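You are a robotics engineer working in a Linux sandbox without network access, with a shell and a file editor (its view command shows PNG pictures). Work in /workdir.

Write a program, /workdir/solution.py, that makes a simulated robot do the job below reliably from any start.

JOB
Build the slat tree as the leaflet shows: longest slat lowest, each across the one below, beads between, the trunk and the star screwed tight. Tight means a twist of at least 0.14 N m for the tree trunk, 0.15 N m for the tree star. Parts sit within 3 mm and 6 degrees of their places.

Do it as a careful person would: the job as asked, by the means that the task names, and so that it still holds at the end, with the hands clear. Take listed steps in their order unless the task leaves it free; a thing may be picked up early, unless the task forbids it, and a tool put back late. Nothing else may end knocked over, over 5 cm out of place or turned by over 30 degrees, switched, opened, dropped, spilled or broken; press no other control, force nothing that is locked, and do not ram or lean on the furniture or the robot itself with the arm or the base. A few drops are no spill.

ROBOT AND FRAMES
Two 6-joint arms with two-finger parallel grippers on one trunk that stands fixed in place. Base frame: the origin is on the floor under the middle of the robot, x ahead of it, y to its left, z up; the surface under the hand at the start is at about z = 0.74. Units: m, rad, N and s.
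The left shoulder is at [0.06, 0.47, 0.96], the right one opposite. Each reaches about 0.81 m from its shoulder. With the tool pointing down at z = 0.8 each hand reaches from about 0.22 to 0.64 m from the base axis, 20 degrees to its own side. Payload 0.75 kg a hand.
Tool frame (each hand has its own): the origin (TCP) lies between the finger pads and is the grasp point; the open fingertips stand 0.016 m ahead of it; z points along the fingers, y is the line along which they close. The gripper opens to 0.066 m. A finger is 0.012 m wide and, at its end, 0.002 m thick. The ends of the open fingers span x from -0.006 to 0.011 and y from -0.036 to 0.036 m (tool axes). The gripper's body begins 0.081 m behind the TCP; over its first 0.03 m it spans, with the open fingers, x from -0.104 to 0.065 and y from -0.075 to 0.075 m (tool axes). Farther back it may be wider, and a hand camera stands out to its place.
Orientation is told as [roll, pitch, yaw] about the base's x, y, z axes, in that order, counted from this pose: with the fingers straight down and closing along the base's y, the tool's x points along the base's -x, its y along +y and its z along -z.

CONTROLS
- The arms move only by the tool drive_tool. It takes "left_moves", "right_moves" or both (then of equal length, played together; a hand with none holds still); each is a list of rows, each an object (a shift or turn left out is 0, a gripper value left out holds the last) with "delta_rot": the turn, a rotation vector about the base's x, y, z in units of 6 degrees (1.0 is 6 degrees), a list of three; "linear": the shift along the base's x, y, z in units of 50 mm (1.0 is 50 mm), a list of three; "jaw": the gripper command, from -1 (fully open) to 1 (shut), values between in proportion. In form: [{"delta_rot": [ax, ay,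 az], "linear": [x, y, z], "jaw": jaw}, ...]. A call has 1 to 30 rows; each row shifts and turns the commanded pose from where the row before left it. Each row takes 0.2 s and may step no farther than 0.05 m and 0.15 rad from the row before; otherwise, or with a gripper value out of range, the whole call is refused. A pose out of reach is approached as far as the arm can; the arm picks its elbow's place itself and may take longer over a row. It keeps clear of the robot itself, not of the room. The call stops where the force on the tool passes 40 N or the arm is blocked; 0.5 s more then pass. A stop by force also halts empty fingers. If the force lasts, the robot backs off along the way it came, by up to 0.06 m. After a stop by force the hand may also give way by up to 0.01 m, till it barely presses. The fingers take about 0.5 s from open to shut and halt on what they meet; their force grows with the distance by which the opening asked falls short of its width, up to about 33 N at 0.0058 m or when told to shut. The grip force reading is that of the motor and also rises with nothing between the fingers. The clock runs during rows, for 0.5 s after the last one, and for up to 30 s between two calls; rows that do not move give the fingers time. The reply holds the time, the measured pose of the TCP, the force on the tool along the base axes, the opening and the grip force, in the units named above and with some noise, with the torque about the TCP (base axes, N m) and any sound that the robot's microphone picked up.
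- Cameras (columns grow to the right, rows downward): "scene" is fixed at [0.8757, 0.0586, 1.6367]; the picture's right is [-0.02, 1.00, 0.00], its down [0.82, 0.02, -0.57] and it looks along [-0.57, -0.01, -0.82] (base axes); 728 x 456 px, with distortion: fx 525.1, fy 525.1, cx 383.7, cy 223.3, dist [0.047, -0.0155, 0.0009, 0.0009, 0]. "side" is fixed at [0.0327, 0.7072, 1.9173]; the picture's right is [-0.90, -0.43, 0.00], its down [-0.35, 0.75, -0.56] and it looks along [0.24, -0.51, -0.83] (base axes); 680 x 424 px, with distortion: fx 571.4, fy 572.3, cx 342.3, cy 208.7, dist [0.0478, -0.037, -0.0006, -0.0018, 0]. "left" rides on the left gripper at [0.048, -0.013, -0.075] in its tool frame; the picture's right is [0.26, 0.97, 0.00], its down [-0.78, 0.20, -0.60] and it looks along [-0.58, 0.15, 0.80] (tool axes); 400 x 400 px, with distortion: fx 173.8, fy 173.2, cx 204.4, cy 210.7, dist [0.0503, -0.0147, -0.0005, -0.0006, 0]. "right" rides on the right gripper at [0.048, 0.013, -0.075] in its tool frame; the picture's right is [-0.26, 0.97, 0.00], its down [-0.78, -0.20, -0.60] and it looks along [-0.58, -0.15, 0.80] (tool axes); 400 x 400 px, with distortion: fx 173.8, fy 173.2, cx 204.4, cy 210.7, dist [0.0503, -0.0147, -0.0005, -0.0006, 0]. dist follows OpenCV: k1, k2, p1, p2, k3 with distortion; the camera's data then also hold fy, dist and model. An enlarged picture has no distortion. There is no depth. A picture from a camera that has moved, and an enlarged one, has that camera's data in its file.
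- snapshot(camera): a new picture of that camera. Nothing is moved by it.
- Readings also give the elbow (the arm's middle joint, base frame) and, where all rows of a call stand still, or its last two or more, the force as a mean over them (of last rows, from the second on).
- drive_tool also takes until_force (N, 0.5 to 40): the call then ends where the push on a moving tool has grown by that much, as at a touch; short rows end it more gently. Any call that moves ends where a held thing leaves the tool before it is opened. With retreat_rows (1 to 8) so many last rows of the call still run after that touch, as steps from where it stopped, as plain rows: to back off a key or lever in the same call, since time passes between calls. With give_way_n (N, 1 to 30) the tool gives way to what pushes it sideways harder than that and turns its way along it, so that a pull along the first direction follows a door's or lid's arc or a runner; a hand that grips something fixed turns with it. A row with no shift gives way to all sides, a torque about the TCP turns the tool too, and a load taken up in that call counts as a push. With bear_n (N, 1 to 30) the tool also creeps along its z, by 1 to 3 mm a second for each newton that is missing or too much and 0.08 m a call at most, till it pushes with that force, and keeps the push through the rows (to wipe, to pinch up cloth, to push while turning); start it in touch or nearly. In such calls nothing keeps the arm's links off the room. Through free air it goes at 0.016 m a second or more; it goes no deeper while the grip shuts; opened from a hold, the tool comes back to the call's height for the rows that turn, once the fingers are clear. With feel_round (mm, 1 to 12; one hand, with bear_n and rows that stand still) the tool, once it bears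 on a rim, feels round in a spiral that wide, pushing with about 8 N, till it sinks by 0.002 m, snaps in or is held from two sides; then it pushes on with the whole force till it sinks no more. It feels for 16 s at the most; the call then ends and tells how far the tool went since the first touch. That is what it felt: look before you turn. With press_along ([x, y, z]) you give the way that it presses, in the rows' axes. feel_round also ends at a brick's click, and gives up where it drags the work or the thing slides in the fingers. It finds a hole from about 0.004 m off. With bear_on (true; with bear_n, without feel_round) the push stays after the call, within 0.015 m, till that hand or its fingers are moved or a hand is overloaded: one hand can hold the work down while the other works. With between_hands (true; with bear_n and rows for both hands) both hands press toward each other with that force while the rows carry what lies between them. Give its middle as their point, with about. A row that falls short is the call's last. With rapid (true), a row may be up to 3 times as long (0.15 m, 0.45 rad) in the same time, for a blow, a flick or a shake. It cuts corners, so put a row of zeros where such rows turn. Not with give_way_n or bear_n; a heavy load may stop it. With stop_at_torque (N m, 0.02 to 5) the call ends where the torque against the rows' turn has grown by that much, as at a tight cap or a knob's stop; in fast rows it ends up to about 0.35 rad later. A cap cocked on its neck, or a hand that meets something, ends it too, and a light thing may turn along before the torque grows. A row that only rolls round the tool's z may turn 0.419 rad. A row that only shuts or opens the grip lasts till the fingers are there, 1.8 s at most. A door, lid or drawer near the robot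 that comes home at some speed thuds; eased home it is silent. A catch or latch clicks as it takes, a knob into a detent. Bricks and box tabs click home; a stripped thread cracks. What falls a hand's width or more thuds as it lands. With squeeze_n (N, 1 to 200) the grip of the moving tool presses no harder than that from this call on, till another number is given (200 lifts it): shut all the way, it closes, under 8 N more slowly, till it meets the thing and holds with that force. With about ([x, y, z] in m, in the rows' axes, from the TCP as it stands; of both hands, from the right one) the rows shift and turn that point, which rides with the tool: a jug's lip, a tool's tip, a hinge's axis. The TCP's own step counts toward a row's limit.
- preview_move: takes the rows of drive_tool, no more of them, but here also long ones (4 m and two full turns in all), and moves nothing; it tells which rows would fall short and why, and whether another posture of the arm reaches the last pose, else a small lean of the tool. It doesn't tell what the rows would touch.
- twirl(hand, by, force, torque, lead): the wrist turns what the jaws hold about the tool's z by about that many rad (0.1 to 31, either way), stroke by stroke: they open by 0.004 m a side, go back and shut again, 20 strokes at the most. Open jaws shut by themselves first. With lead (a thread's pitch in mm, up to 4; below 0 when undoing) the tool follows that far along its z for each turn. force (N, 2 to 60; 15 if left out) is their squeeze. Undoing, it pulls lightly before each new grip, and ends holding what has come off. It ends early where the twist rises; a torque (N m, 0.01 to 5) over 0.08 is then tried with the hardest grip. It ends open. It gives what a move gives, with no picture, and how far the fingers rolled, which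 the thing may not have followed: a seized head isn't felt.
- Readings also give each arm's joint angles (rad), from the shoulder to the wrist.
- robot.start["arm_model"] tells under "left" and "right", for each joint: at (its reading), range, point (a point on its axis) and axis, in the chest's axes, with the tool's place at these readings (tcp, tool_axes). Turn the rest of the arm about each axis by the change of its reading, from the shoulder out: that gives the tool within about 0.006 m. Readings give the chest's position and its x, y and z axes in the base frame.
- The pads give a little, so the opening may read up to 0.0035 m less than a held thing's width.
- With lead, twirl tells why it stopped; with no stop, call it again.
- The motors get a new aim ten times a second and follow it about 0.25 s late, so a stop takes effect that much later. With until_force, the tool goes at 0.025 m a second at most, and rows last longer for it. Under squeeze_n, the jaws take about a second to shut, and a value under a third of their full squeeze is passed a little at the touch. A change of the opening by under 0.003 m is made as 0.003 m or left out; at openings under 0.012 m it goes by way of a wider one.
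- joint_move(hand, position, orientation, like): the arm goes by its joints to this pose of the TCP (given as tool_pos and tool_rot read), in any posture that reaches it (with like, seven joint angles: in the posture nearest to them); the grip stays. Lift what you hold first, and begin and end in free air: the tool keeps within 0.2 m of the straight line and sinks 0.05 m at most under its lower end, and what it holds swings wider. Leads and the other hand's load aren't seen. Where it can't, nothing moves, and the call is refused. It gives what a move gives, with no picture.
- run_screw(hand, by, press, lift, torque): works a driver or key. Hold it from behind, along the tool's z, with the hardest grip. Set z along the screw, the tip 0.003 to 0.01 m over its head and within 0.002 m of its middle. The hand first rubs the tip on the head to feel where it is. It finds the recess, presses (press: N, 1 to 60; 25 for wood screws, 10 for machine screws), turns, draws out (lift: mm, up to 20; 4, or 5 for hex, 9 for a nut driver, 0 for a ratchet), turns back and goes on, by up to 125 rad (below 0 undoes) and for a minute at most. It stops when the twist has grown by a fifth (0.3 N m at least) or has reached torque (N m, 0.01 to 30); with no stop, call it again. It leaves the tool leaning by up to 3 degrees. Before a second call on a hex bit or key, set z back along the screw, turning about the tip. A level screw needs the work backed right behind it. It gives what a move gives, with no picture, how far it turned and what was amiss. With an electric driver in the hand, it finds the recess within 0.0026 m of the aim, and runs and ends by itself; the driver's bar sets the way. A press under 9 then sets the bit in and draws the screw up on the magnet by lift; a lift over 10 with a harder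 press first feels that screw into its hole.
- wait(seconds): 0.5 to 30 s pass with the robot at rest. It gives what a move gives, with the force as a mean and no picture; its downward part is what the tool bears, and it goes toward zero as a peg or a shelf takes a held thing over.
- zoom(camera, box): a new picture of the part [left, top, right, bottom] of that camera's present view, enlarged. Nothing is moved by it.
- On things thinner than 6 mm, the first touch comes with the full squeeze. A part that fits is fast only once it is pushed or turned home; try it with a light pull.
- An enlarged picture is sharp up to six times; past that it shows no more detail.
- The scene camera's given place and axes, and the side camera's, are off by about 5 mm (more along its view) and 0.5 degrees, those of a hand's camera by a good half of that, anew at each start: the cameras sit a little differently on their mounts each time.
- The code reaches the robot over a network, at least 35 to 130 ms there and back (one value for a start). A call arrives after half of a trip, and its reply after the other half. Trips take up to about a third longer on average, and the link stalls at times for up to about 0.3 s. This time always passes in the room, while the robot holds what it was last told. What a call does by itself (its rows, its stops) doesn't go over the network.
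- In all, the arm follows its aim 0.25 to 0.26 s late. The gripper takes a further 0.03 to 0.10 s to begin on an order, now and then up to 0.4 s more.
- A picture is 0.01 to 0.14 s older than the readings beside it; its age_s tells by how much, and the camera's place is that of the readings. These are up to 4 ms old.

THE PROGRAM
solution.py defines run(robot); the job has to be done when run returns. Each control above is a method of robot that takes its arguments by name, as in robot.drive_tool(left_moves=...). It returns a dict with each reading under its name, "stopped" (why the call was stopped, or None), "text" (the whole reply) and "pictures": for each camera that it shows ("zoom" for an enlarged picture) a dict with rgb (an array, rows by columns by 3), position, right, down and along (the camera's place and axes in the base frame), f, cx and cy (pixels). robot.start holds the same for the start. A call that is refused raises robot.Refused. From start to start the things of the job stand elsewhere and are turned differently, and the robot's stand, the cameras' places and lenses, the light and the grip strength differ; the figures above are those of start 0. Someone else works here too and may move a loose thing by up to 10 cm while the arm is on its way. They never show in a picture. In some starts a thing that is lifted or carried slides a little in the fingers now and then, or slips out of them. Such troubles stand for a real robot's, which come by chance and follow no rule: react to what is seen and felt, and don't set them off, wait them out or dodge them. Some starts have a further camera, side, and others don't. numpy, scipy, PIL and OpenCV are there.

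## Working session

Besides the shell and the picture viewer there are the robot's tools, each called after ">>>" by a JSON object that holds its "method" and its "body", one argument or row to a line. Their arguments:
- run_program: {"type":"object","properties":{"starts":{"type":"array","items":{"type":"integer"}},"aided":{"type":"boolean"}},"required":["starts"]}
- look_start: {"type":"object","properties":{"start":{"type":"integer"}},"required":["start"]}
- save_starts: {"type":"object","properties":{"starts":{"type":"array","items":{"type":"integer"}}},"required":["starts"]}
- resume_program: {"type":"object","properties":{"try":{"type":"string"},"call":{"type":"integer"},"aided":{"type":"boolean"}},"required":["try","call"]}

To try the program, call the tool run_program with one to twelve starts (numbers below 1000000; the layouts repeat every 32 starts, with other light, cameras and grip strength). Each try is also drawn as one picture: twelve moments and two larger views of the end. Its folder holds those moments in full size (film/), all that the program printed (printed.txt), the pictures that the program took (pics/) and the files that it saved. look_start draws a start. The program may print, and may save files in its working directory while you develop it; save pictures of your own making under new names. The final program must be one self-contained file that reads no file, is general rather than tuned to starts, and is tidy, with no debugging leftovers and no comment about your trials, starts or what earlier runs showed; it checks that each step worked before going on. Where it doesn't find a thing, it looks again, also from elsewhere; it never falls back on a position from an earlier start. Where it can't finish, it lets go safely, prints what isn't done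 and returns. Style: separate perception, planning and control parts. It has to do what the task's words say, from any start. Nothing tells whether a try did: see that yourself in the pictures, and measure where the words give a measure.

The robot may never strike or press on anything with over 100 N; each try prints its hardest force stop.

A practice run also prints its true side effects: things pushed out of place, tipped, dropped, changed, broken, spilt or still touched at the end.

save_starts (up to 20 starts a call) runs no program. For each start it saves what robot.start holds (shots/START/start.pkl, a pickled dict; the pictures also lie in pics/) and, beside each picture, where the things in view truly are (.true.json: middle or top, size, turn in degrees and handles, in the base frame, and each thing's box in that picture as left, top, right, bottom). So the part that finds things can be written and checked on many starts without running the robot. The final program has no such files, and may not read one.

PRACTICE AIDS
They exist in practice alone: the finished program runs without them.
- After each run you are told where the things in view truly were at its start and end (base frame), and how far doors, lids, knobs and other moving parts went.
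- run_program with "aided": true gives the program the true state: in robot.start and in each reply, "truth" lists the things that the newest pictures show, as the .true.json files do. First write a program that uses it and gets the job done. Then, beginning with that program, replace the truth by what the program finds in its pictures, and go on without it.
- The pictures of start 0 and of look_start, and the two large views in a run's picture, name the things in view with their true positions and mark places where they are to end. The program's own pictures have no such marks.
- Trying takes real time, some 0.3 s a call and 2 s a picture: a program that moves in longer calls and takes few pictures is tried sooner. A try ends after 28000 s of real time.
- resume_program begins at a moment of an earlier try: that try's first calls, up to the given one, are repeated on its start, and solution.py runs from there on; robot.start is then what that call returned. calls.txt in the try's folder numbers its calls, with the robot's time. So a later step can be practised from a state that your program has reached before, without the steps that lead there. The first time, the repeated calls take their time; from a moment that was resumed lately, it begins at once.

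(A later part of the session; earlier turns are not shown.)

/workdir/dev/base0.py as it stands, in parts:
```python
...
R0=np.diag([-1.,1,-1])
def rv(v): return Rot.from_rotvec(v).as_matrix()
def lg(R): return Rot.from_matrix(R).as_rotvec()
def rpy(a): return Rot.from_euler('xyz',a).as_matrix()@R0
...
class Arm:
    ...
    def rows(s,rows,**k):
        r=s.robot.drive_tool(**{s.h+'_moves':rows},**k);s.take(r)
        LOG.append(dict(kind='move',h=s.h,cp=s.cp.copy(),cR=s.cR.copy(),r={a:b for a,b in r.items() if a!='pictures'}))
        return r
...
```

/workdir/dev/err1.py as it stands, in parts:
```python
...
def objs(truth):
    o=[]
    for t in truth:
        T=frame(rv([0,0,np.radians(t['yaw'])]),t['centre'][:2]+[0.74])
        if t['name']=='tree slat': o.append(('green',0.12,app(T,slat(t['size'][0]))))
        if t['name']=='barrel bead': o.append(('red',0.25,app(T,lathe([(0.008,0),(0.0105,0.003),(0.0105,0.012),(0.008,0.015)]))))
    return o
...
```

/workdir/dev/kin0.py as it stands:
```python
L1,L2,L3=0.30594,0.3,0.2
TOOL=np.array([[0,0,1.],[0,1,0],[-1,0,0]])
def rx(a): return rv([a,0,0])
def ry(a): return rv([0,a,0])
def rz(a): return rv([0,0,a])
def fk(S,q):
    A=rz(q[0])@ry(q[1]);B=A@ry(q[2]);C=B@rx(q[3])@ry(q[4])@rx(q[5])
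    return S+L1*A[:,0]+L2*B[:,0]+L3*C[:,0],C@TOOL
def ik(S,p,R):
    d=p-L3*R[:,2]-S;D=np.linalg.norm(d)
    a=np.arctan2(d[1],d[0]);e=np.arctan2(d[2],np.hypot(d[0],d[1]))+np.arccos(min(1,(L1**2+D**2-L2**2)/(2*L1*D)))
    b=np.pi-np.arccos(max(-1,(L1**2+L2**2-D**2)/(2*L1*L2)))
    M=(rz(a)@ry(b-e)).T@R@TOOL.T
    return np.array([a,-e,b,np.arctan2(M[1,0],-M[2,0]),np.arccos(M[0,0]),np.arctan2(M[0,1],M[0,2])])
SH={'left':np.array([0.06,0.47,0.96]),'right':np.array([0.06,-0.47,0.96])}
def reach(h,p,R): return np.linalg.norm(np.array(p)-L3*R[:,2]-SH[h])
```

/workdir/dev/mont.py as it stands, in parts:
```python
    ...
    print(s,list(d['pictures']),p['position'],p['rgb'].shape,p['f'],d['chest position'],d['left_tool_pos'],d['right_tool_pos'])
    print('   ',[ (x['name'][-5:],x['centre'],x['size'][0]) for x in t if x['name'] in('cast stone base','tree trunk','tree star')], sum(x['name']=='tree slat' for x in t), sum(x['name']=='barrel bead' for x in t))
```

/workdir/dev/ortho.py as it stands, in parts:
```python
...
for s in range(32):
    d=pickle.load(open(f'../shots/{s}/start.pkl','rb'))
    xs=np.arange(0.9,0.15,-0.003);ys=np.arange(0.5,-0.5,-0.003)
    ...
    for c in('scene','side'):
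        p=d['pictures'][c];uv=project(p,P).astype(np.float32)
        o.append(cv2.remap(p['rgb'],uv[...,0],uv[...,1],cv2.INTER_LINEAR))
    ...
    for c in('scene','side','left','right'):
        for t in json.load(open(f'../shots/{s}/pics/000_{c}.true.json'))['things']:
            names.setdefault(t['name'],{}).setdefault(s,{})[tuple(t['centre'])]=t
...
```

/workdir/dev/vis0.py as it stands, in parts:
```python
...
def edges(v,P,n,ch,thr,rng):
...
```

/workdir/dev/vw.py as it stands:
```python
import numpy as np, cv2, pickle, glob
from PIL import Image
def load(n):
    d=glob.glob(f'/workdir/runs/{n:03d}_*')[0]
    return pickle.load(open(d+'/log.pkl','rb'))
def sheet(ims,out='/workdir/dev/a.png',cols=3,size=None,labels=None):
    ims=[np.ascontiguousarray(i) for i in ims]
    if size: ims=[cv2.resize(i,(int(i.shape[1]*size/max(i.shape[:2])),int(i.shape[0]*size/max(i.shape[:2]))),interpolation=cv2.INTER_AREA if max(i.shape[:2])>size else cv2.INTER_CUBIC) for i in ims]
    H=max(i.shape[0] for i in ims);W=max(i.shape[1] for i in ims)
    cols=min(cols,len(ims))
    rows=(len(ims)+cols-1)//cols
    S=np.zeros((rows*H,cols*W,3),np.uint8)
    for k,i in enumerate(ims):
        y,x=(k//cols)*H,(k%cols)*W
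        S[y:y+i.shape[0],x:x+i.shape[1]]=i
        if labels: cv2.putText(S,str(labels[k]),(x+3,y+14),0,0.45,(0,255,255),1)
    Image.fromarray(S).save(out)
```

View /workdir/dev/a.png

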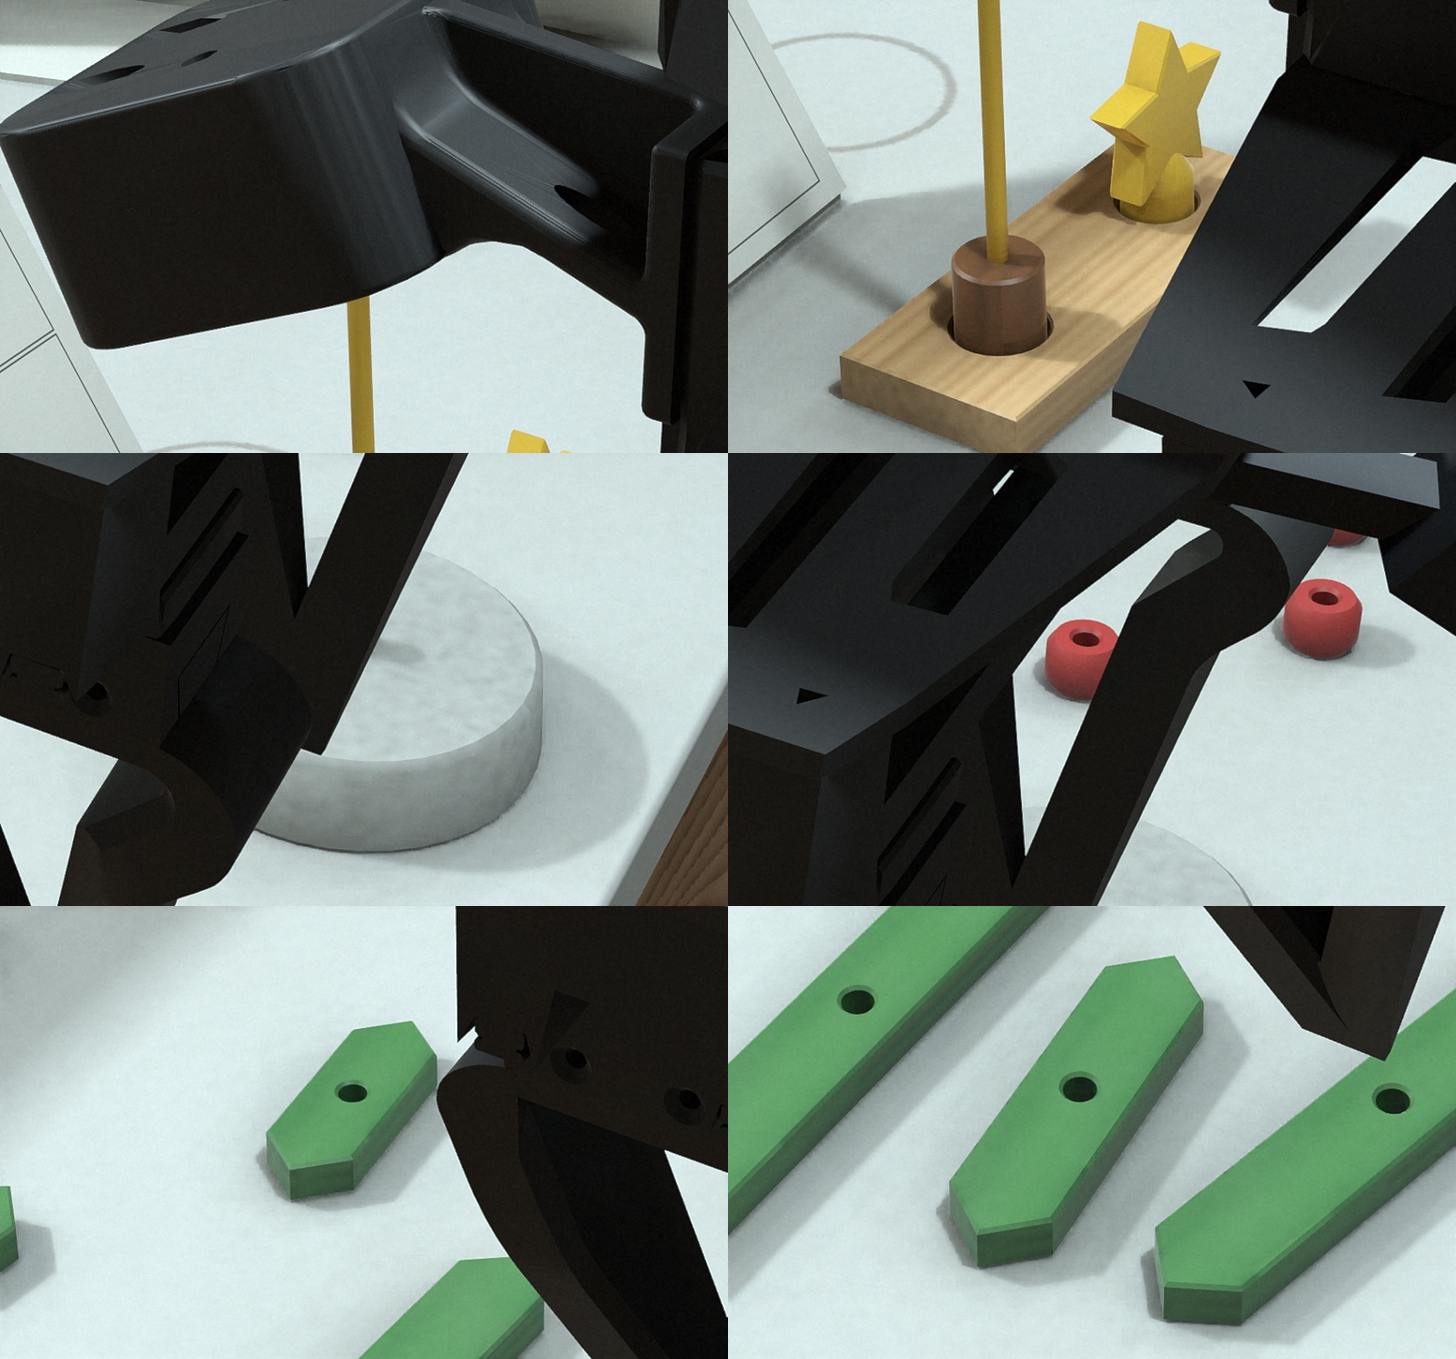

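View /workdir/dev/b.png

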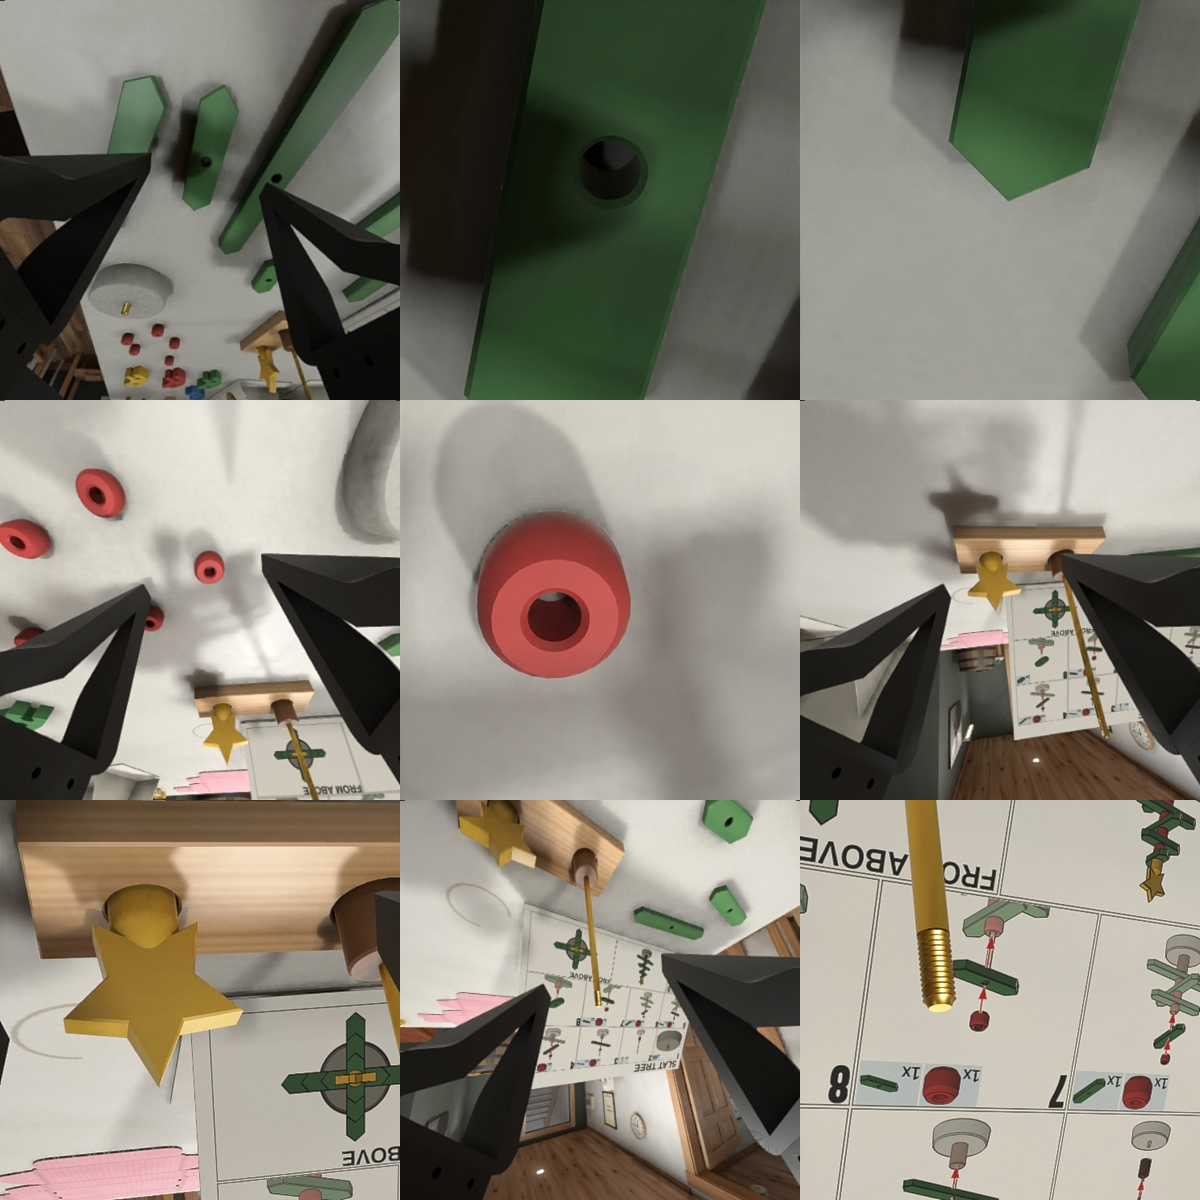

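```bash
cd /workdir/dev; cat > fr.py <<'E'
from vw import *
from base0 import *
exec(open('kin0.py').read())
np.set_printoptions(precision=1,suppress=True,linewidth=200)
D=load(6);L=D['log']
def jac(S,q):
    p,R=fk(S,q);J=[]
    for i in range(6):
        p2,R2=fk(S,q+1e-6*np.eye(6)[i]);J.append(np.r_[p2-p,lg(R2@R.T)]/1e-6)
    return np.array(J).T
for h in('left','right'):
    qp=ik(SH[h],np.array(D['start'][h+'_tool_pos']),rpy(D['start'][h+'_tool_rot']))
    for e in L:
        if e['kind']=='move' and e['h']==h:
            r=e['r'];qc=ik(SH[h],e['cp'],e['cR']);q=ik(SH[h],np.array(r[h+'_tool_pos']),rpy(r[h+'_tool_rot']))
            if e.get('tag')!='hyst':
                tau=jac(SH[h],q).T@np.r_[r[h+'_contact_force'],r[h+'_ft_torque']]
                print(h[0],'q',np.round(np.degrees(q)).astype(int),''.join('+' if d>.02 else '-' if d<-.02 else '.' for d in q-qp),'off',np.round((qc-q)*1000).astype(int),'tau',tau.round(2).tolist())
            qp=q
E
python3 fr.py
```

```text
l q [-58 -48  49   0  89 -48] -+-.-- off [ -1   6 -16   0   7  -1] tau [-0.16, 1.22, 3.26, 0.0, 2.15, 0.01]
l q [ -20 -108  107    0   91  -20] +-+-.+ off [-2 -6 21  3 -9  0] tau [-0.17, -0.45, -2.2, -0.13, -1.26, -0.04]
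l q [-38 -57  87   0  61 -38] -+-.-- off [ -2  21 -38   3  10   0] tau [0.89, 0.55, 3.0, 0.24, 2.02, -0.04]
l q [-26 -62 100 -40  46  91] +-+--+ off [ -8   0   0   7 -31  -5] tau [-0.26, -0.13, 0.77, 0.24, 0.59, 0.1]
l q [-47 -42  66  19  90  39] -+-++- off [ -9   5  -5  22 -10 -12] tau [0.53, 0.4, 2.94, -0.37, 1.91, 0.02]
l q [-32 -43  73 -10  32  16] +.+--- off [ -3   4 -12  29  -1 -36] tau [-0.43, -1.17, -1.74, -0.03, -0.64, 0.1]
l q [-36 -43  74 -33  61 -80] -.+-+- off [  4 -12 -11 -23   9  18] tau [0.88, 0.51, -2.61, -0.13, -1.99, 0.07]
l q [ -52  -72  124   63   30 -106] --++-- off [ 2  6 -6  2 -4 -7] tau [-0.23, 0.49, -1.61, 0.22, -0.76, -0.04]
l q [-58 -48  49   0  88 -48] -+--++ off [  0  10 -24  -7  13   4] tau [0.24, 1.4, 3.77, 0.12, 2.51, 0.01]
l q [-57 -47  48  -1  90  42] ..--++ off [ -7  -3  -2  19 -12  -5] tau [-0.06, 1.01, 2.58, 0.05, 1.8, 0.01]
l q [-50 -58  71 -22  65  57] +-+--+ off [-11 -31  17  16 -33  -8] tau [1.16, -0.56, -3.61, -0.09, -2.36, 0.04]
l q [ -58  -47   49    1   90 -138] -+-++- off [  9  -1  -7 -21  -8   2] tau [0.22, 1.27, 3.5, 0.09, 2.35, 0.01]
l q [-36 -56  84  -1  64  54] +-+--+ off [-11 -16  15  19 -29 -21] tau [0.21, -0.28, -2.43, 0.12, -1.38, 0.0]
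l q [-36 -48  88  -1  51  55] .++.-. off [-11   4  16  23 -33 -28] tau [-0.49, -1.39, -1.11, -0.09, -0.05, 0.04]
l q [-36 -56  84  -1  64  55] .--.+. off [-12 -26   5  23 -23 -25] tau [0.14, 1.91, 1.11, 0.05, -0.24, 0.01]
l q [ -19 -108  108    0   90  -19] +-+.+- off [-16  -4  16   8  -4 -21] tau [-0.14, 0.22, -1.17, -0.2, -1.31, 0.0]
r q [   6 -110  109    1   91    6] --+.-- off [ 7 -6 17 -9 -4  9] tau [-0.01, -0.2, -1.71, -0.07, -1.08, 0.01]
r q [ 43 -51  76   0  64  43] ++-.-+ off [  0  10 -20  -5  13   4] tau [-0.17, 0.56, 2.49, -0.01, 1.41, -0.0]
r q [ 33 -58  94  38  45 -82] --++-- off [  5   3   5   2 -31 -10] tau [0.36, -0.88, 0.08, 0.01, 0.31, -0.03]
r q [ 51 -34  51 -17  98 -38] ++--++ off [  8  -1   8 -18 -19  15] tau [-0.89, 0.63, 2.78, 0.13, 1.99, -0.04]
r q [ 41 -46  80   0  28   1] --++-+ off [  4 -21   0 -39 -12  44] tau [-0.04, 0.66, -2.45, -0.08, -1.41, -0.05]
r q [ 36 -44  73  33  61  80] -+-+++ off [ -7   3  -2  23   5 -15] tau [-0.43, -0.83, -1.57, 0.12, -0.96, -0.07]
r q [ 27 -74 127  68  21 -96] --++-- off [ 10  -5  14  60 -30 -51] tau [-0.04, 0.0, -2.26, 0.25, -0.7, -0.05]
r q [ 58 -48  49   0  89  47] ++--++ off [  5   7 -14  -3  10  13] tau [0.31, 0.73, 2.78, 0.04, 1.98, -0.02]
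r q [ 57 -46  46   1  91 -43] .+-.+- off [  9 -18  31 -16 -37   8] tau [0.15, 0.07, 1.12, 0.11, 1.09, -0.03]
r q [ 57 -63  78   3  52  -6] .-++-+ off [ 15 -24  14 -34 -18  41] tau [-0.22, -0.12, -2.81, 0.02, -1.75, 0.02]
r q [ 58 -47  48  -1  90 118] ++--++ off [ -5  -5   8  16 -14   0] tau [0.29, 0.62, 1.92, 0.21, 1.42, -0.0]
r q [ 46 -46  65   0  71  46] -.+.-- off [ 2  9 -4 -3  2  3] tau [0.05, -1.1, -0.88, -0.05, -0.04, 0.0]
r q [ 46 -39  73   0  56  46] .++.-. off [  0  20 -16  -3   6   4] tau [0.1, -1.54, -0.99, -0.0, -0.01, 0.0]
r q [ 46 -45  65   0  71  46] .--.+. off [  5 -17 -15  -3   7   8] tau [0.02, 1.86, 0.73, -0.06, -0.42, -0.06]
r q [ 42 -42  76 -36  30  58] -++--+ off [  3  11 -10 -16   7  26] tau [0.07, -1.61, -0.95, -0.09, -0.02, 0.02]
r q [ 44 -54  75 -27  44  49] +-.++- off [  7 -20 -15 -12  12  20] tau [0.37, 2.37, 0.84, 0.22, -0.31, -0.0]
r q [ 39 -42  51  -2  46   4] -+-++- off [  8   4 -16 -27   4  29] tau [0.34, 0.3, 2.51, 0.02, 1.73, -0.04]
```

```bash
cd /workdir/dev; cat > fr2.py <<'E'
from vw import *
from base0 import *
exec(open('kin0.py').read())
from scipy.optimize import least_squares
np.set_printoptions(precision=1,suppress=True,linewidth=200)
D=load(6);L=D['log']
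for h in('left','right'):
    p0,Rs=np.array(D['start'][h+'_tool_pos']),rpy(D['start'][h+'_tool_rot'])
    qp=ik(SH[h],p0,Rs);rows=[]
    for e in L:
        if e['kind']=='move' and e['h']==h:
            r=e['r'];q=ik(SH[h],np.array(r[h+'_tool_pos']),rpy(r[h+'_tool_rot']))
            if e.get('tag')!='hyst': rows.append((e['cp'],e['cR'],q,np.where(abs(q-qp)>.02,np.sign(q-qp),0)))
            qp=q
    def res(x,show=False):
        o=[]
        for cp,cR,q,s in rows:
            off=ik(SH[h],cp+x[:3],cR@rv(x[3:6]))-q
            e=(off-x[6:12]*s-np.r_[0,x[12:14],0,x[14],0])*1000
            if show: print(s.astype(int),np.round(off*1000).astype(int),np.round(e).astype(int))
            o.append(e*(s!=0))
        return np.r_[np.ravel(o),x[:3]*300]
    x=least_squares(res,np.zeros(15),loss='soft_l1',f_scale=3).x
    print(h,'dp',x[:3]*1000,'dR',x[3:6]*1000,'R0 would be',lg(Rs.T@R0)*1000,'d',x[6:12]*1000,'c',x[12:]*1000);res(x,True)
E
python3 fr2.py
```

```text
left dp [-1.   0.2  7.8] dR [ 14.6 -13.6   0.9] R0 would be [ 11.  -12.   -3.1] d [0.9 7.3 8.9 4.5 4.7 1.5] c [-17.   -6.4   2. ]
[-1  1 -1  0 -1 -1] [ -3 -15  -7   0  -1  -1] [-2 -5  8  0  2  0]
[ 1 -1  1 -1  0  1] [  6 -21   5  -6   5   9] [ 6  3  3 -2  3  7]
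[-1  1 -1  0 -1 -1] [ -2  -5 -25   0   3   3] [-1  5 -9  0  6  5]
[ 1 -1  1 -1 -1  1] [  0 -12  -9   1   3  -2] [ -1  13 -12   6   6  -3]
[-1  1 -1  1  1 -1] [ -3 -10 -12   5   6   1] [-2  0  4  0 -1  2]
[ 1  0  1 -1 -1 -1] [  2 -15  -1  -8  -2   1] [ 2  2 -4 -4  1  2]
[-1  0  1 -1  1 -1] [ -2 -37   1  -8   0  -1] [ -1 -20  -2  -3  -7   1]
[-1 -1  1  1 -1 -1] [  0 -24   6   7  -5  -4] [ 1  0  3  3 -2 -2]
[-1  1 -1 -1  1  1] [ -1 -10 -15  -7   5   3] [ 0 -1  1 -2 -2  2]
[ 0  0 -1 -1  1  1] [ -1  -7 -23  -1  12   2] [-1 10 -7  4  5  1]
[ 1 -1  1 -1 -1  1] [ -4 -36   2  -4  -7   1] [ -4 -12   0   1  -5   0]
[-1  1 -1  1  1 -1] [ -1  -4 -29  -1  17  -7] [  0   6 -13  -6  10  -5]
[ 1 -1  1 -1 -1  1] [ -3 -28   5  -3  -4  -3] [-4 -4  3  2 -1 -5]
[ 0  1  1  0 -1  0] [ -3 -13  14  -2 -10  -3] [-3 -3 11 -2 -7 -3]
[ 0 -1 -1  0  1  0] [ -4 -38  -5   1   3  -6] [ -4 -14  10   1  -4  -6]
[ 1 -1  1  0  1 -1] [ -7 -19   0  -1   9 -12] [ -8   5  -2  -1   2 -10]
right dp [1.9 1.7 8.2] dR [-15.4 -10.8  -3.4] R0 would be [-10.  -7.   5.] d [ 0.7 12.3  7.6  1.5  2.8  2. ] c [-13.9 -17.2   5.6]
[-1 -1  1  0 -1 -1] [  0  -7 -10   5  11  -2] [ 0 19 -1  5  8  0]
[ 1  1 -1  0 -1  1] [ -2  -5 -25   0  14  -3] [-3 -3  0  0 11 -5]
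[-1 -1  1  1 -1 -1] [ -2   1 -20   4   8  -9] [ -1  27 -11   2   5  -7]
[ 1  1 -1 -1  1  1] [  0   0 -27  -3  12  -4] [ 0  2 -2 -2  4 -6]
[-1 -1  1  1 -1  1] [ -2 -31  -9   1  -4  -1] [-2 -5  1 -1 -7 -3]
[-1  1 -1  1  1  1] [ -2 -13  -8   8   4   3] [ -1 -12  17   6  -5   1]
[-1 -1  1  1 -1 -1] [ -1 -20  -1   3   4   0] [0 6 8 2 1 2]
[ 1  1 -1 -1  1  1] [  2   1 -32   0  15   8] [ 2  3 -7  1  7  6]
[ 0  1 -1  0  1 -1] [  0  -4 -20   3   2  -4] [ 0 -2  5  3 -6 -2]
[ 0 -1  1  1 -1  1] [  6 -28  -6  -8  -4  14] [  6  -2   3 -10  -7  12]
[ 1  1 -1 -1  1  1] [  0  -1 -25  -1   7   1] [-1  0  0  1 -1 -1]
[-1  0  1  0 -1 -1] [ 1 -4 -9  0  2 -3] [ 1 10  0  0 -1 -1]
[ 0  1  1  0 -1  0] [ -1   1 -12   0   2  -3] [-1  3 -3  0  0 -3]
[ 0 -1 -1  0  1  0] [  4 -30 -20   0   7   2] [ 4 -4  4  0 -1  2]
[-1  1  1 -1 -1  1] [ -1  -3 -10  -1  -2   3] [ 0 -2  0  0 -5  1]
[ 1 -1  0  1  1 -1] [  3 -29 -24   2   8  -2] [ 2 -3 -7  0  0  0]
[-1  1 -1  1  1 -1] [  3   2 -36  -1  13   3] [  4   3 -11  -3   5   5]
```

```bash
cd /workdir; mkdir -p src
cd dev; cat > col.py <<'E'
from vw import *
from vis0 import *
import json
S={}
for s in range(32):
    d=pickle.load(open(f'../shots/{s}/start.pkl','rb'))
    for c in('scene','side','left','right'):
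        tr=json.load(open(f'../shots/{s}/pics/000_{c}.true.json'))['things']
        im=d['pictures'][c]['rgb'].astype(float)
        px=im.reshape(-1,3);mx=px.max(1);mn=px.min(1)
        w=np.median(px[(mx>120)&(mx<250)&(mn>0.72*mx)],0);w=w/w[1]
        S.setdefault('white',[]).append(w[None])
        for t in tr:
            if 'box' not in t or t['name'] in('leaflet','ring quarter'):continue
            l,tp,r,b=t['box'];P=im[max(tp,0):max(b,0),max(l,0):max(r,0)].reshape(-1,3)/w
            if len(P)<20: continue
            sat=(P.max(1)-P.min(1))/(P.max(1)+20)
            k=max(3,int(len(P)*{'tree slat':.15,'barrel bead':.35,'tree star':.25,'trunk holder':.3,'tree trunk':.06,'cast stone base':.006}[t['name']]))
            P=P[np.argsort(-sat)[:k]];P=P[np.random.permutation(len(P))[:25]]
            S.setdefault(t['name'],[]).append(P)
        S.setdefault('all',[]).append(px[np.random.permutation(len(px))[:1500]]/w)
print(np.percentile(np.concatenate(S.pop('white')),[0,5,50,95,100],axis=0).round(2))
im=np.full((800,1000,3),255,np.uint8)
col={'all':(190,190,190),'tree slat':(0,160,0),'barrel bead':(255,0,0),'trunk holder':(150,90,30),'tree star':(230,200,0),'tree trunk':(0,0,255),'cast stone base':(255,0,255)}
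for k in col:
    P=np.concatenate(S[k]);P=P[P.max(1)>30]+6
    a=np.log(P[:,0]/P[:,1]);b=np.log(P[:,1]/P[:,2])
    for x,y in zip(a,b): cv2.circle(im,(int(350+x*350),int(650-y*300)),0 if k=='all' else 1,col[k],-1)
for x in np.arange(-.75,1.8,.25): cv2.line(im,(int(350+x*350),0),(int(350+x*350),800),(0,0,0),1);cv2.putText(im,'%.2f'%x,(int(352+x*350),790),0,.4,(0,0,0))
for y in np.arange(-.25,2.1,.25): cv2.line(im,(0,int(650-y*300)),(1000,int(650-y*300)),(0,0,0),1);cv2.putText(im,'%.2f'%y,(0,int(648-y*300)),0,.4,(0,0,0))
sheet([im])
E
python3 col.py
```

```text
[[0.95 1.   0.85]
 [1.   1.   0.87]
 [1.05 1.   0.92]
 [1.11 1.   0.96]
 [1.14 1.   0.99]]
```

View /workdir/dev/a.png

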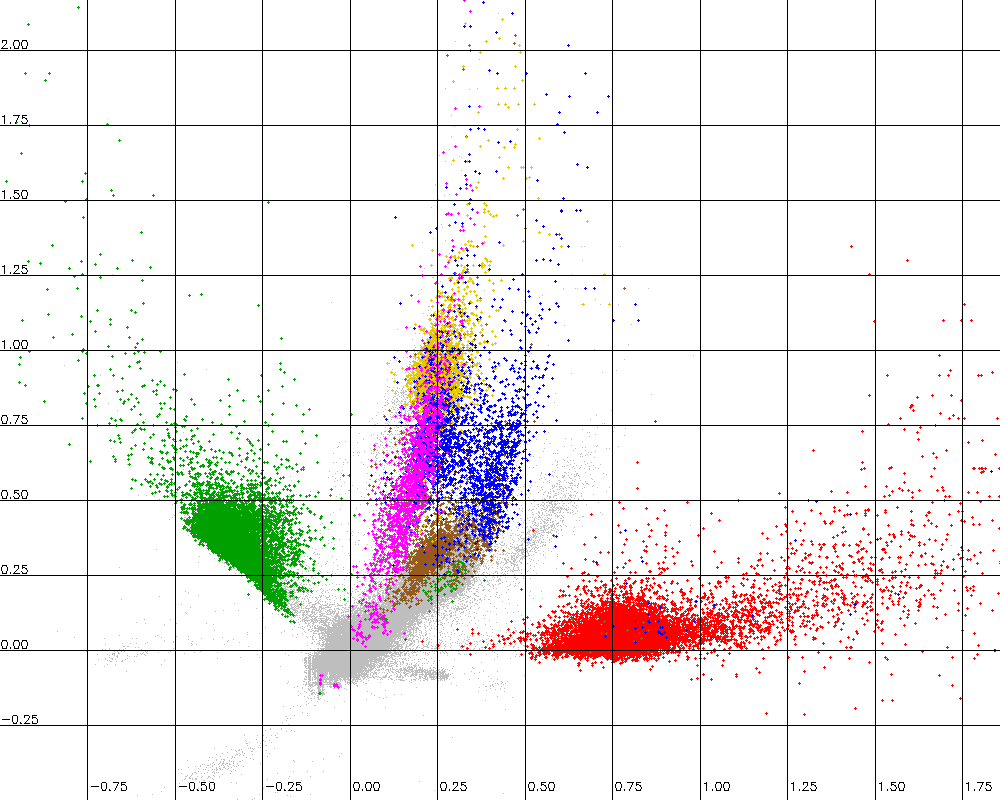

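```bash
cd /workdir; cat > src/10_geometry.py <<'E'
"""Builds the slat tree: trunk on the base, six crossed slats with beads between, star on top.

Parts of this file:
  geometry    rigid motions and the arms' kinematics
  shapes      models of the kit's parts and of the hands
  perception  one filter that fits those models to pictures; it also calibrates arms and cameras
  planning    clearances, grasps, places and paths
  control     moving and gripping with a soft, sticky arm
  job         the leaflet's steps, each with its check
"""
import cv2
import numpy as np
from scipy.spatial import ConvexHull
from scipy.spatial.transform import Rotation

# ======================================================================================
# Geometry
# ======================================================================================

MM = 0.001
DEG = np.pi / 180
UP = np.array([0.0, 0.0, 1.0])
POINTING_DOWN = np.diag([-1.0, 1.0, -1.0])


def norm(v):
    return float(np.linalg.norm(v))


def unit(v):
    return np.asarray(v, float) / max(norm(v), 1e-12)


def wrap(angle, period=2 * np.pi):
    return (angle + period / 2) % period - period / 2


def turn(vector):
    return Rotation.from_rotvec(vector).as_matrix()


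def turn_vector(matrix):
    return Rotation.from_matrix(matrix).as_rotvec()


def turn_x(a):
    return np.array([[1, 0, 0], [0, np.cos(a), -np.sin(a)], [0, np.sin(a), np.cos(a)]])


def turn_y(a):
    return np.array([[np.cos(a), 0, np.sin(a)], [0, 1, 0], [-np.sin(a), 0, np.cos(a)]])


def turn_z(a):
    return np.array([[np.cos(a), -np.sin(a), 0], [np.sin(a), np.cos(a), 0], [0, 0, 1]])


def frame(place=(0, 0, 0), axes=None):
    pose = np.eye(4)
    pose[:3, 3] = place
    if axes is not None:
        pose[:3, :3] = axes
    return pose


def inverse(pose):
    return frame(-pose[:3, :3].T @ pose[:3, 3], pose[:3, :3].T)


def carry(pose, points):
    return np.asarray(points, float) @ pose[:3, :3].T + pose[:3, 3]


def shifted(pose, shift):
    return frame(pose[:3, 3] + shift, pose[:3, :3])


def heading(pose):
    """Direction of the pose's x axis seen from above."""
    return float(np.arctan2(pose[1, 0], pose[0, 0]))


def slant(pose):
    """Angle between the pose's z axis and the vertical."""
    return float(np.arccos(min(1.0, abs(pose[2, 2]))))


def adjoint(pose):
    """Takes a twist (shift, turn) in the pose's own axes to one about the base's origin."""
    axes = pose[:3, :3]
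    return np.block([[axes, np.cross(pose[:3, 3], axes.T).T], [np.zeros((3, 3)), axes]])


def tool_axes(yaw, lean):
    """Tool axes whose fingers point down and, by the lean, forward along the yaw."""
    return turn_z(yaw) @ turn_y(-lean) @ POINTING_DOWN


class Chain:
    """One arm as azimuth, shoulder, elbow, forearm roll, wrist pitch and wrist roll."""

    TO_TOOL = np.array([[0.0, 0, 1], [0, 1, 0], [-1, 0, 0]])

    def __init__(self, model, chest):
        points = carry(chest, model['point'])
        self.shoulder = points[1]
        self.upper = norm(points[3] - points[1])
        self.fore = norm(points[5] - points[3])
        self.hand = norm(carry(chest, model['tcp']) - points[5])

    def links(self, q):
        """Places of the elbow and the wrist, the six joint axes and the tool's pose."""
        a = turn_z(q[0]) @ turn_y(q[1])
        b = a @ turn_y(q[2])
        c = b @ turn_x(q[3]) @ turn_y(q[4])
        elbow = self.shoulder + self.upper * a[:, 0]
        wrist = elbow + self.fore * b[:, 0]
        axes = np.array([UP, a[:, 1], a[:, 1], b[:, 0], c[:, 1], c[:, 0]])
        return elbow, wrist, axes, frame(wrist + self.hand * c[:, 0], c @ turn_x(q[5]) @ self.TO_TOOL)

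    def pose(self, q):
        return self.links(q)[3]

    def twists(self, q):
        elbow, wrist, axes, _ = self.links(q)
        points = np.array([self.shoulder, self.shoulder, elbow, wrist, wrist, wrist])
        return np.vstack([np.cross(points, axes).T, axes.T])

    def wrist(self, pose):
        return pose[:3, 3] - self.hand * pose[:3, 2]

    def stretch(self, pose):
        return norm(self.wrist(pose) - self.shoulder)

    def joints(self, pose):
        d = self.wrist(pose) - self.shoulder
        span, a, b = norm(d), self.upper, self.fore
        azimuth = np.arctan2(d[1], d[0])
        rise = np.arctan2(d[2], np.hypot(d[0], d[1])) + np.arccos(min(1, (a * a + span ** 2 - b * b) / (2 * a * span)))
        bend = np.pi - np.arccos(max(-1, (a * a + b * b - span ** 2) / (2 * a * b)))
        m = (turn_z(azimuth) @ turn_y(bend - rise)).T @ pose[:3, :3] @ self.TO_TOOL.T
        return np.array([azimuth, -rise, bend, np.arctan2(m[1, 0], -m[2, 0]),
                         np.arccos(np.clip(m[0, 0], -1, 1)), np.arctan2(m[0, 1], m[0, 2])])

E
cat > src/20_shapes.py <<'E'

# ======================================================================================
# Shapes. A part's origin is the middle of its underside, with z along its hole.
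# ======================================================================================

TABLE_Z = 0.74
BASE_RADIUS, BASE_HEIGHT, STUD_TOP = 47 * MM, 25 * MM, 37 * MM
COLLAR_RADIUS, COLLAR_HEIGHT, ROD_RADIUS, TRUNK_HEIGHT = 13 * MM, 30 * MM, 3 * MM, 186 * MM
SLAT_LENGTHS = [190 * MM, 165 * MM, 140 * MM, 115 * MM, 90 * MM, 65 * MM]
SLAT_WIDTH, SLAT_HEIGHT = 24 * MM, 11 * MM
BEAD_RADIUS, BEAD_HEIGHT = 10.5 * MM, 15 * MM
STAR_HEIGHT, STAR_RADIUS, STAR_THICKNESS = 67 * MM, 28 * MM, 12 * MM
TRUNK_SEAT, STAR_SEAT = 5 * MM, 8 * MM      # floors of the holder's two pockets
POCKET_OFFSET = 40 * MM
FINGERTIP = 16 * MM                         # ahead of the TCP
FULL_GAP = 66 * MM


class Solid:
    """A convex piece of a thing. Its outline is looked for in pictures unless paint is None."""

    def __init__(self, points, paint, coarse=None):
        self.points, self.paint = np.asarray(points, float), paint
        self.coarse = self.points if coarse is None else coarse
        self.planes = np.unique(ConvexHull(self.coarse).equations.round(6), axis=0)
        self.middle = (self.coarse.min(0) + self.coarse.max(0)) / 2
        self.radius = np.linalg.norm(self.coarse - self.middle, axis=1).max()


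class Rim:
    """A circular edge within a thing's outline, seen only from the side that it faces."""

    def __init__(self, radius, z, paint, facing=1):
        self.points, self.paint, self.facing = rings([(radius, z)], 48), paint, facing
        self.middle, self.radius = np.array([0, 0, z]), radius


def rings(profile, count):
    a = np.arange(count) * 2 * np.pi / count
    return np.concatenate([np.c_[r * np.cos(a), r * np.sin(a), np.full(count, z)] for r, z in profile])


def lathe(profile_mm, paint):
    profile = np.array(profile_mm) * MM
    return Solid(rings(profile, 48), paint, rings(profile, 12))


def box(low_mm, high_mm, paint=None):
    ends = np.array([low_mm, high_mm]) * MM
    return Solid([[x, y, z] for x in ends[:, 0] for y in ends[:, 1] for z in ends[:, 2]], paint)


def slat_shape(length):
    layers = []
    for z, inset in ((0, 0.7), (0.7, 0), (10.3, 0), (11, 0.7)):
        end, side = length / 2 - 1.41 * inset * MM, SLAT_WIDTH / 2 - inset * MM
        corners = [(end, 0), (end - side, side), (side - end, side), (-end, 0), (side - end, -side), (end - side, -side)]
        layers.append(np.c_[corners, np.full(6, z * MM)])
    return [Solid(np.concatenate(layers), 'green'),
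            Rim(3.75 * MM, 10.2 * MM, 'hole'), Rim(3.75 * MM, 0.8 * MM, 'hole', -1)]


def bead_shape():
    return [lathe([(7.5, 0), (9.8, 2.2), (10.5, 5), (10.5, 10), (9.8, 12.8), (7.5, 15)], 'red'),
            Rim(3.75 * MM, 14.2 * MM, 'hole'), Rim(3.75 * MM, 0.8 * MM, 'hole', -1)]


def base_shape():
    return [lathe([(47, 0), (46, 23), (44, 25)], 'stone'), lathe([(4, 25), (4, 36), (3, 37)], 'yellow')]


def trunk_shape():
    return [lathe([(12, 0), (13, 1), (13, 29), (12, 30)], 'brown'),
            lathe([(3, 30), (3, 185), (2, 186)], 'yellow')]


def star_shape():
    middle = np.array([0, STAR_HEIGHT - STAR_RADIUS])
    pieces = [lathe([(11, 0), (11, 10), (5.5, 26)], 'yellow')]
    for k in range(5):
        corners = [middle + r * np.array([np.sin(a), np.cos(a)]) for r, a in
                   ((0, 0), (0.48 * STAR_RADIUS, (72 * k - 36) * DEG), (STAR_RADIUS, 72 * k * DEG),
                    (0.48 * STAR_RADIUS, (72 * k + 36) * DEG))]
        pieces.append(Solid([[x, s * STAR_THICKNESS / 2, z] for x, z in corners for s in (-1, 1)], 'yellow'))
    return pieces


def holder_shape():
    return [box((-75, -30, 0), (75, 30, 16), 'wood')]


def finger_shape(side):
    """A finger in tool axes, with its pad on the plane y = 0."""
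    corners = [(-6, 0, 16), (6, 0, 16), (-6, 2, 16), (6, 2, 16), (-30, 0, -50), (30, 0, -50),
               (-30, 20, -50), (30, 20, -50), (-22, 0, -81), (22, 0, -81), (-22, 25, -81), (22, 25, -81)]
    return [Solid(np.array(corners) * [MM, side * MM, MM], None)]

E
cat > src/30_estimate.py <<'E'

# ======================================================================================
# Perception, 1: frames whose poses are estimated, and pictures
# ======================================================================================


class Node:
    """A rigid frame. Its error is a twist in its own axes, held in the filter's columns."""

    def __init__(self, columns, local, parent=None):
        self.columns, self.local, self.parent = columns, local, parent

    def pose(self):
        return self.local if self.parent is None else self.parent.pose() @ self.local

    def place(self):
        return self.pose()[:3, 3].copy()

    def twists(self, size):
        """How the frame moves with each of the filter's errors."""
        result = np.zeros((6, size)) if self.parent is None else self.parent.twists(size)
        if self.columns is not None:
            result[:, self.columns] = adjoint(self.pose())
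        return result

    def value(self):
        return self.local

    def assign(self, value, error):
        self.local = value @ frame(error[:3], turn(error[3:]))


class ArmNode(Node):
    """The tool's true pose: the joints as read, plus their offsets and their sag under gravity."""

    SPREAD = np.r_[np.array([1.5, 2, 2.5, 3, 3, 4]) * DEG, np.array([1, 1, 0.5]) * DEG, [1 * MM] * 3]

    def __init__(self, columns, chain):
        super().__init__(columns, np.zeros(len(self.SPREAD)))
        self.chain, self.read, self.cache = chain, None, (None, None)

    @staticmethod
    def influence(q):
        result = np.hstack([np.eye(6), np.zeros((6, 3))])
        forearm = np.cos(q[1] + q[2])
        tool = forearm * np.cos(q[4]) - np.sin(q[1] + q[2]) * np.sin(q[4]) * np.cos(q[3])
        result[1, 6] = 0.7 * np.cos(q[1]) + 0.5 * forearm + 0.1 * tool - 0.8
        result[2, 7] = forearm + 0.2 * tool - 0.9
        result[4, 8] = tool
        return result

    def true_pose(self, q):
        return shifted(self.chain.pose(q + self.influence(q) @ self.local[:9]), self.local[9:])

    def joints_for(self, pose):
        """The readings at which the tool truly has this pose."""
        q = self.chain.joints(shifted(pose, -self.local[9:]))
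        return q - self.influence(q - self.local[:6]) @ self.local[:9]

    def pose(self):
        key = self.read.tobytes() + self.local.tobytes()
        if key != self.cache[0]:
            self.cache = key, self.true_pose(self.read)
        return self.cache[1]

    def twists(self, size):
        result, influence = np.zeros((6, size)), self.influence(self.read)
        joints = self.chain.twists(self.read + influence @ self.local[:9])
        result[:, self.columns] = np.hstack([joints @ influence, np.eye(6)[:, :3]])
        return result

    def assign(self, value, error):
        self.local = value + error


class Thing(Node):
    def __init__(self, kind, shape, columns, local, parent=None, length=0.0):
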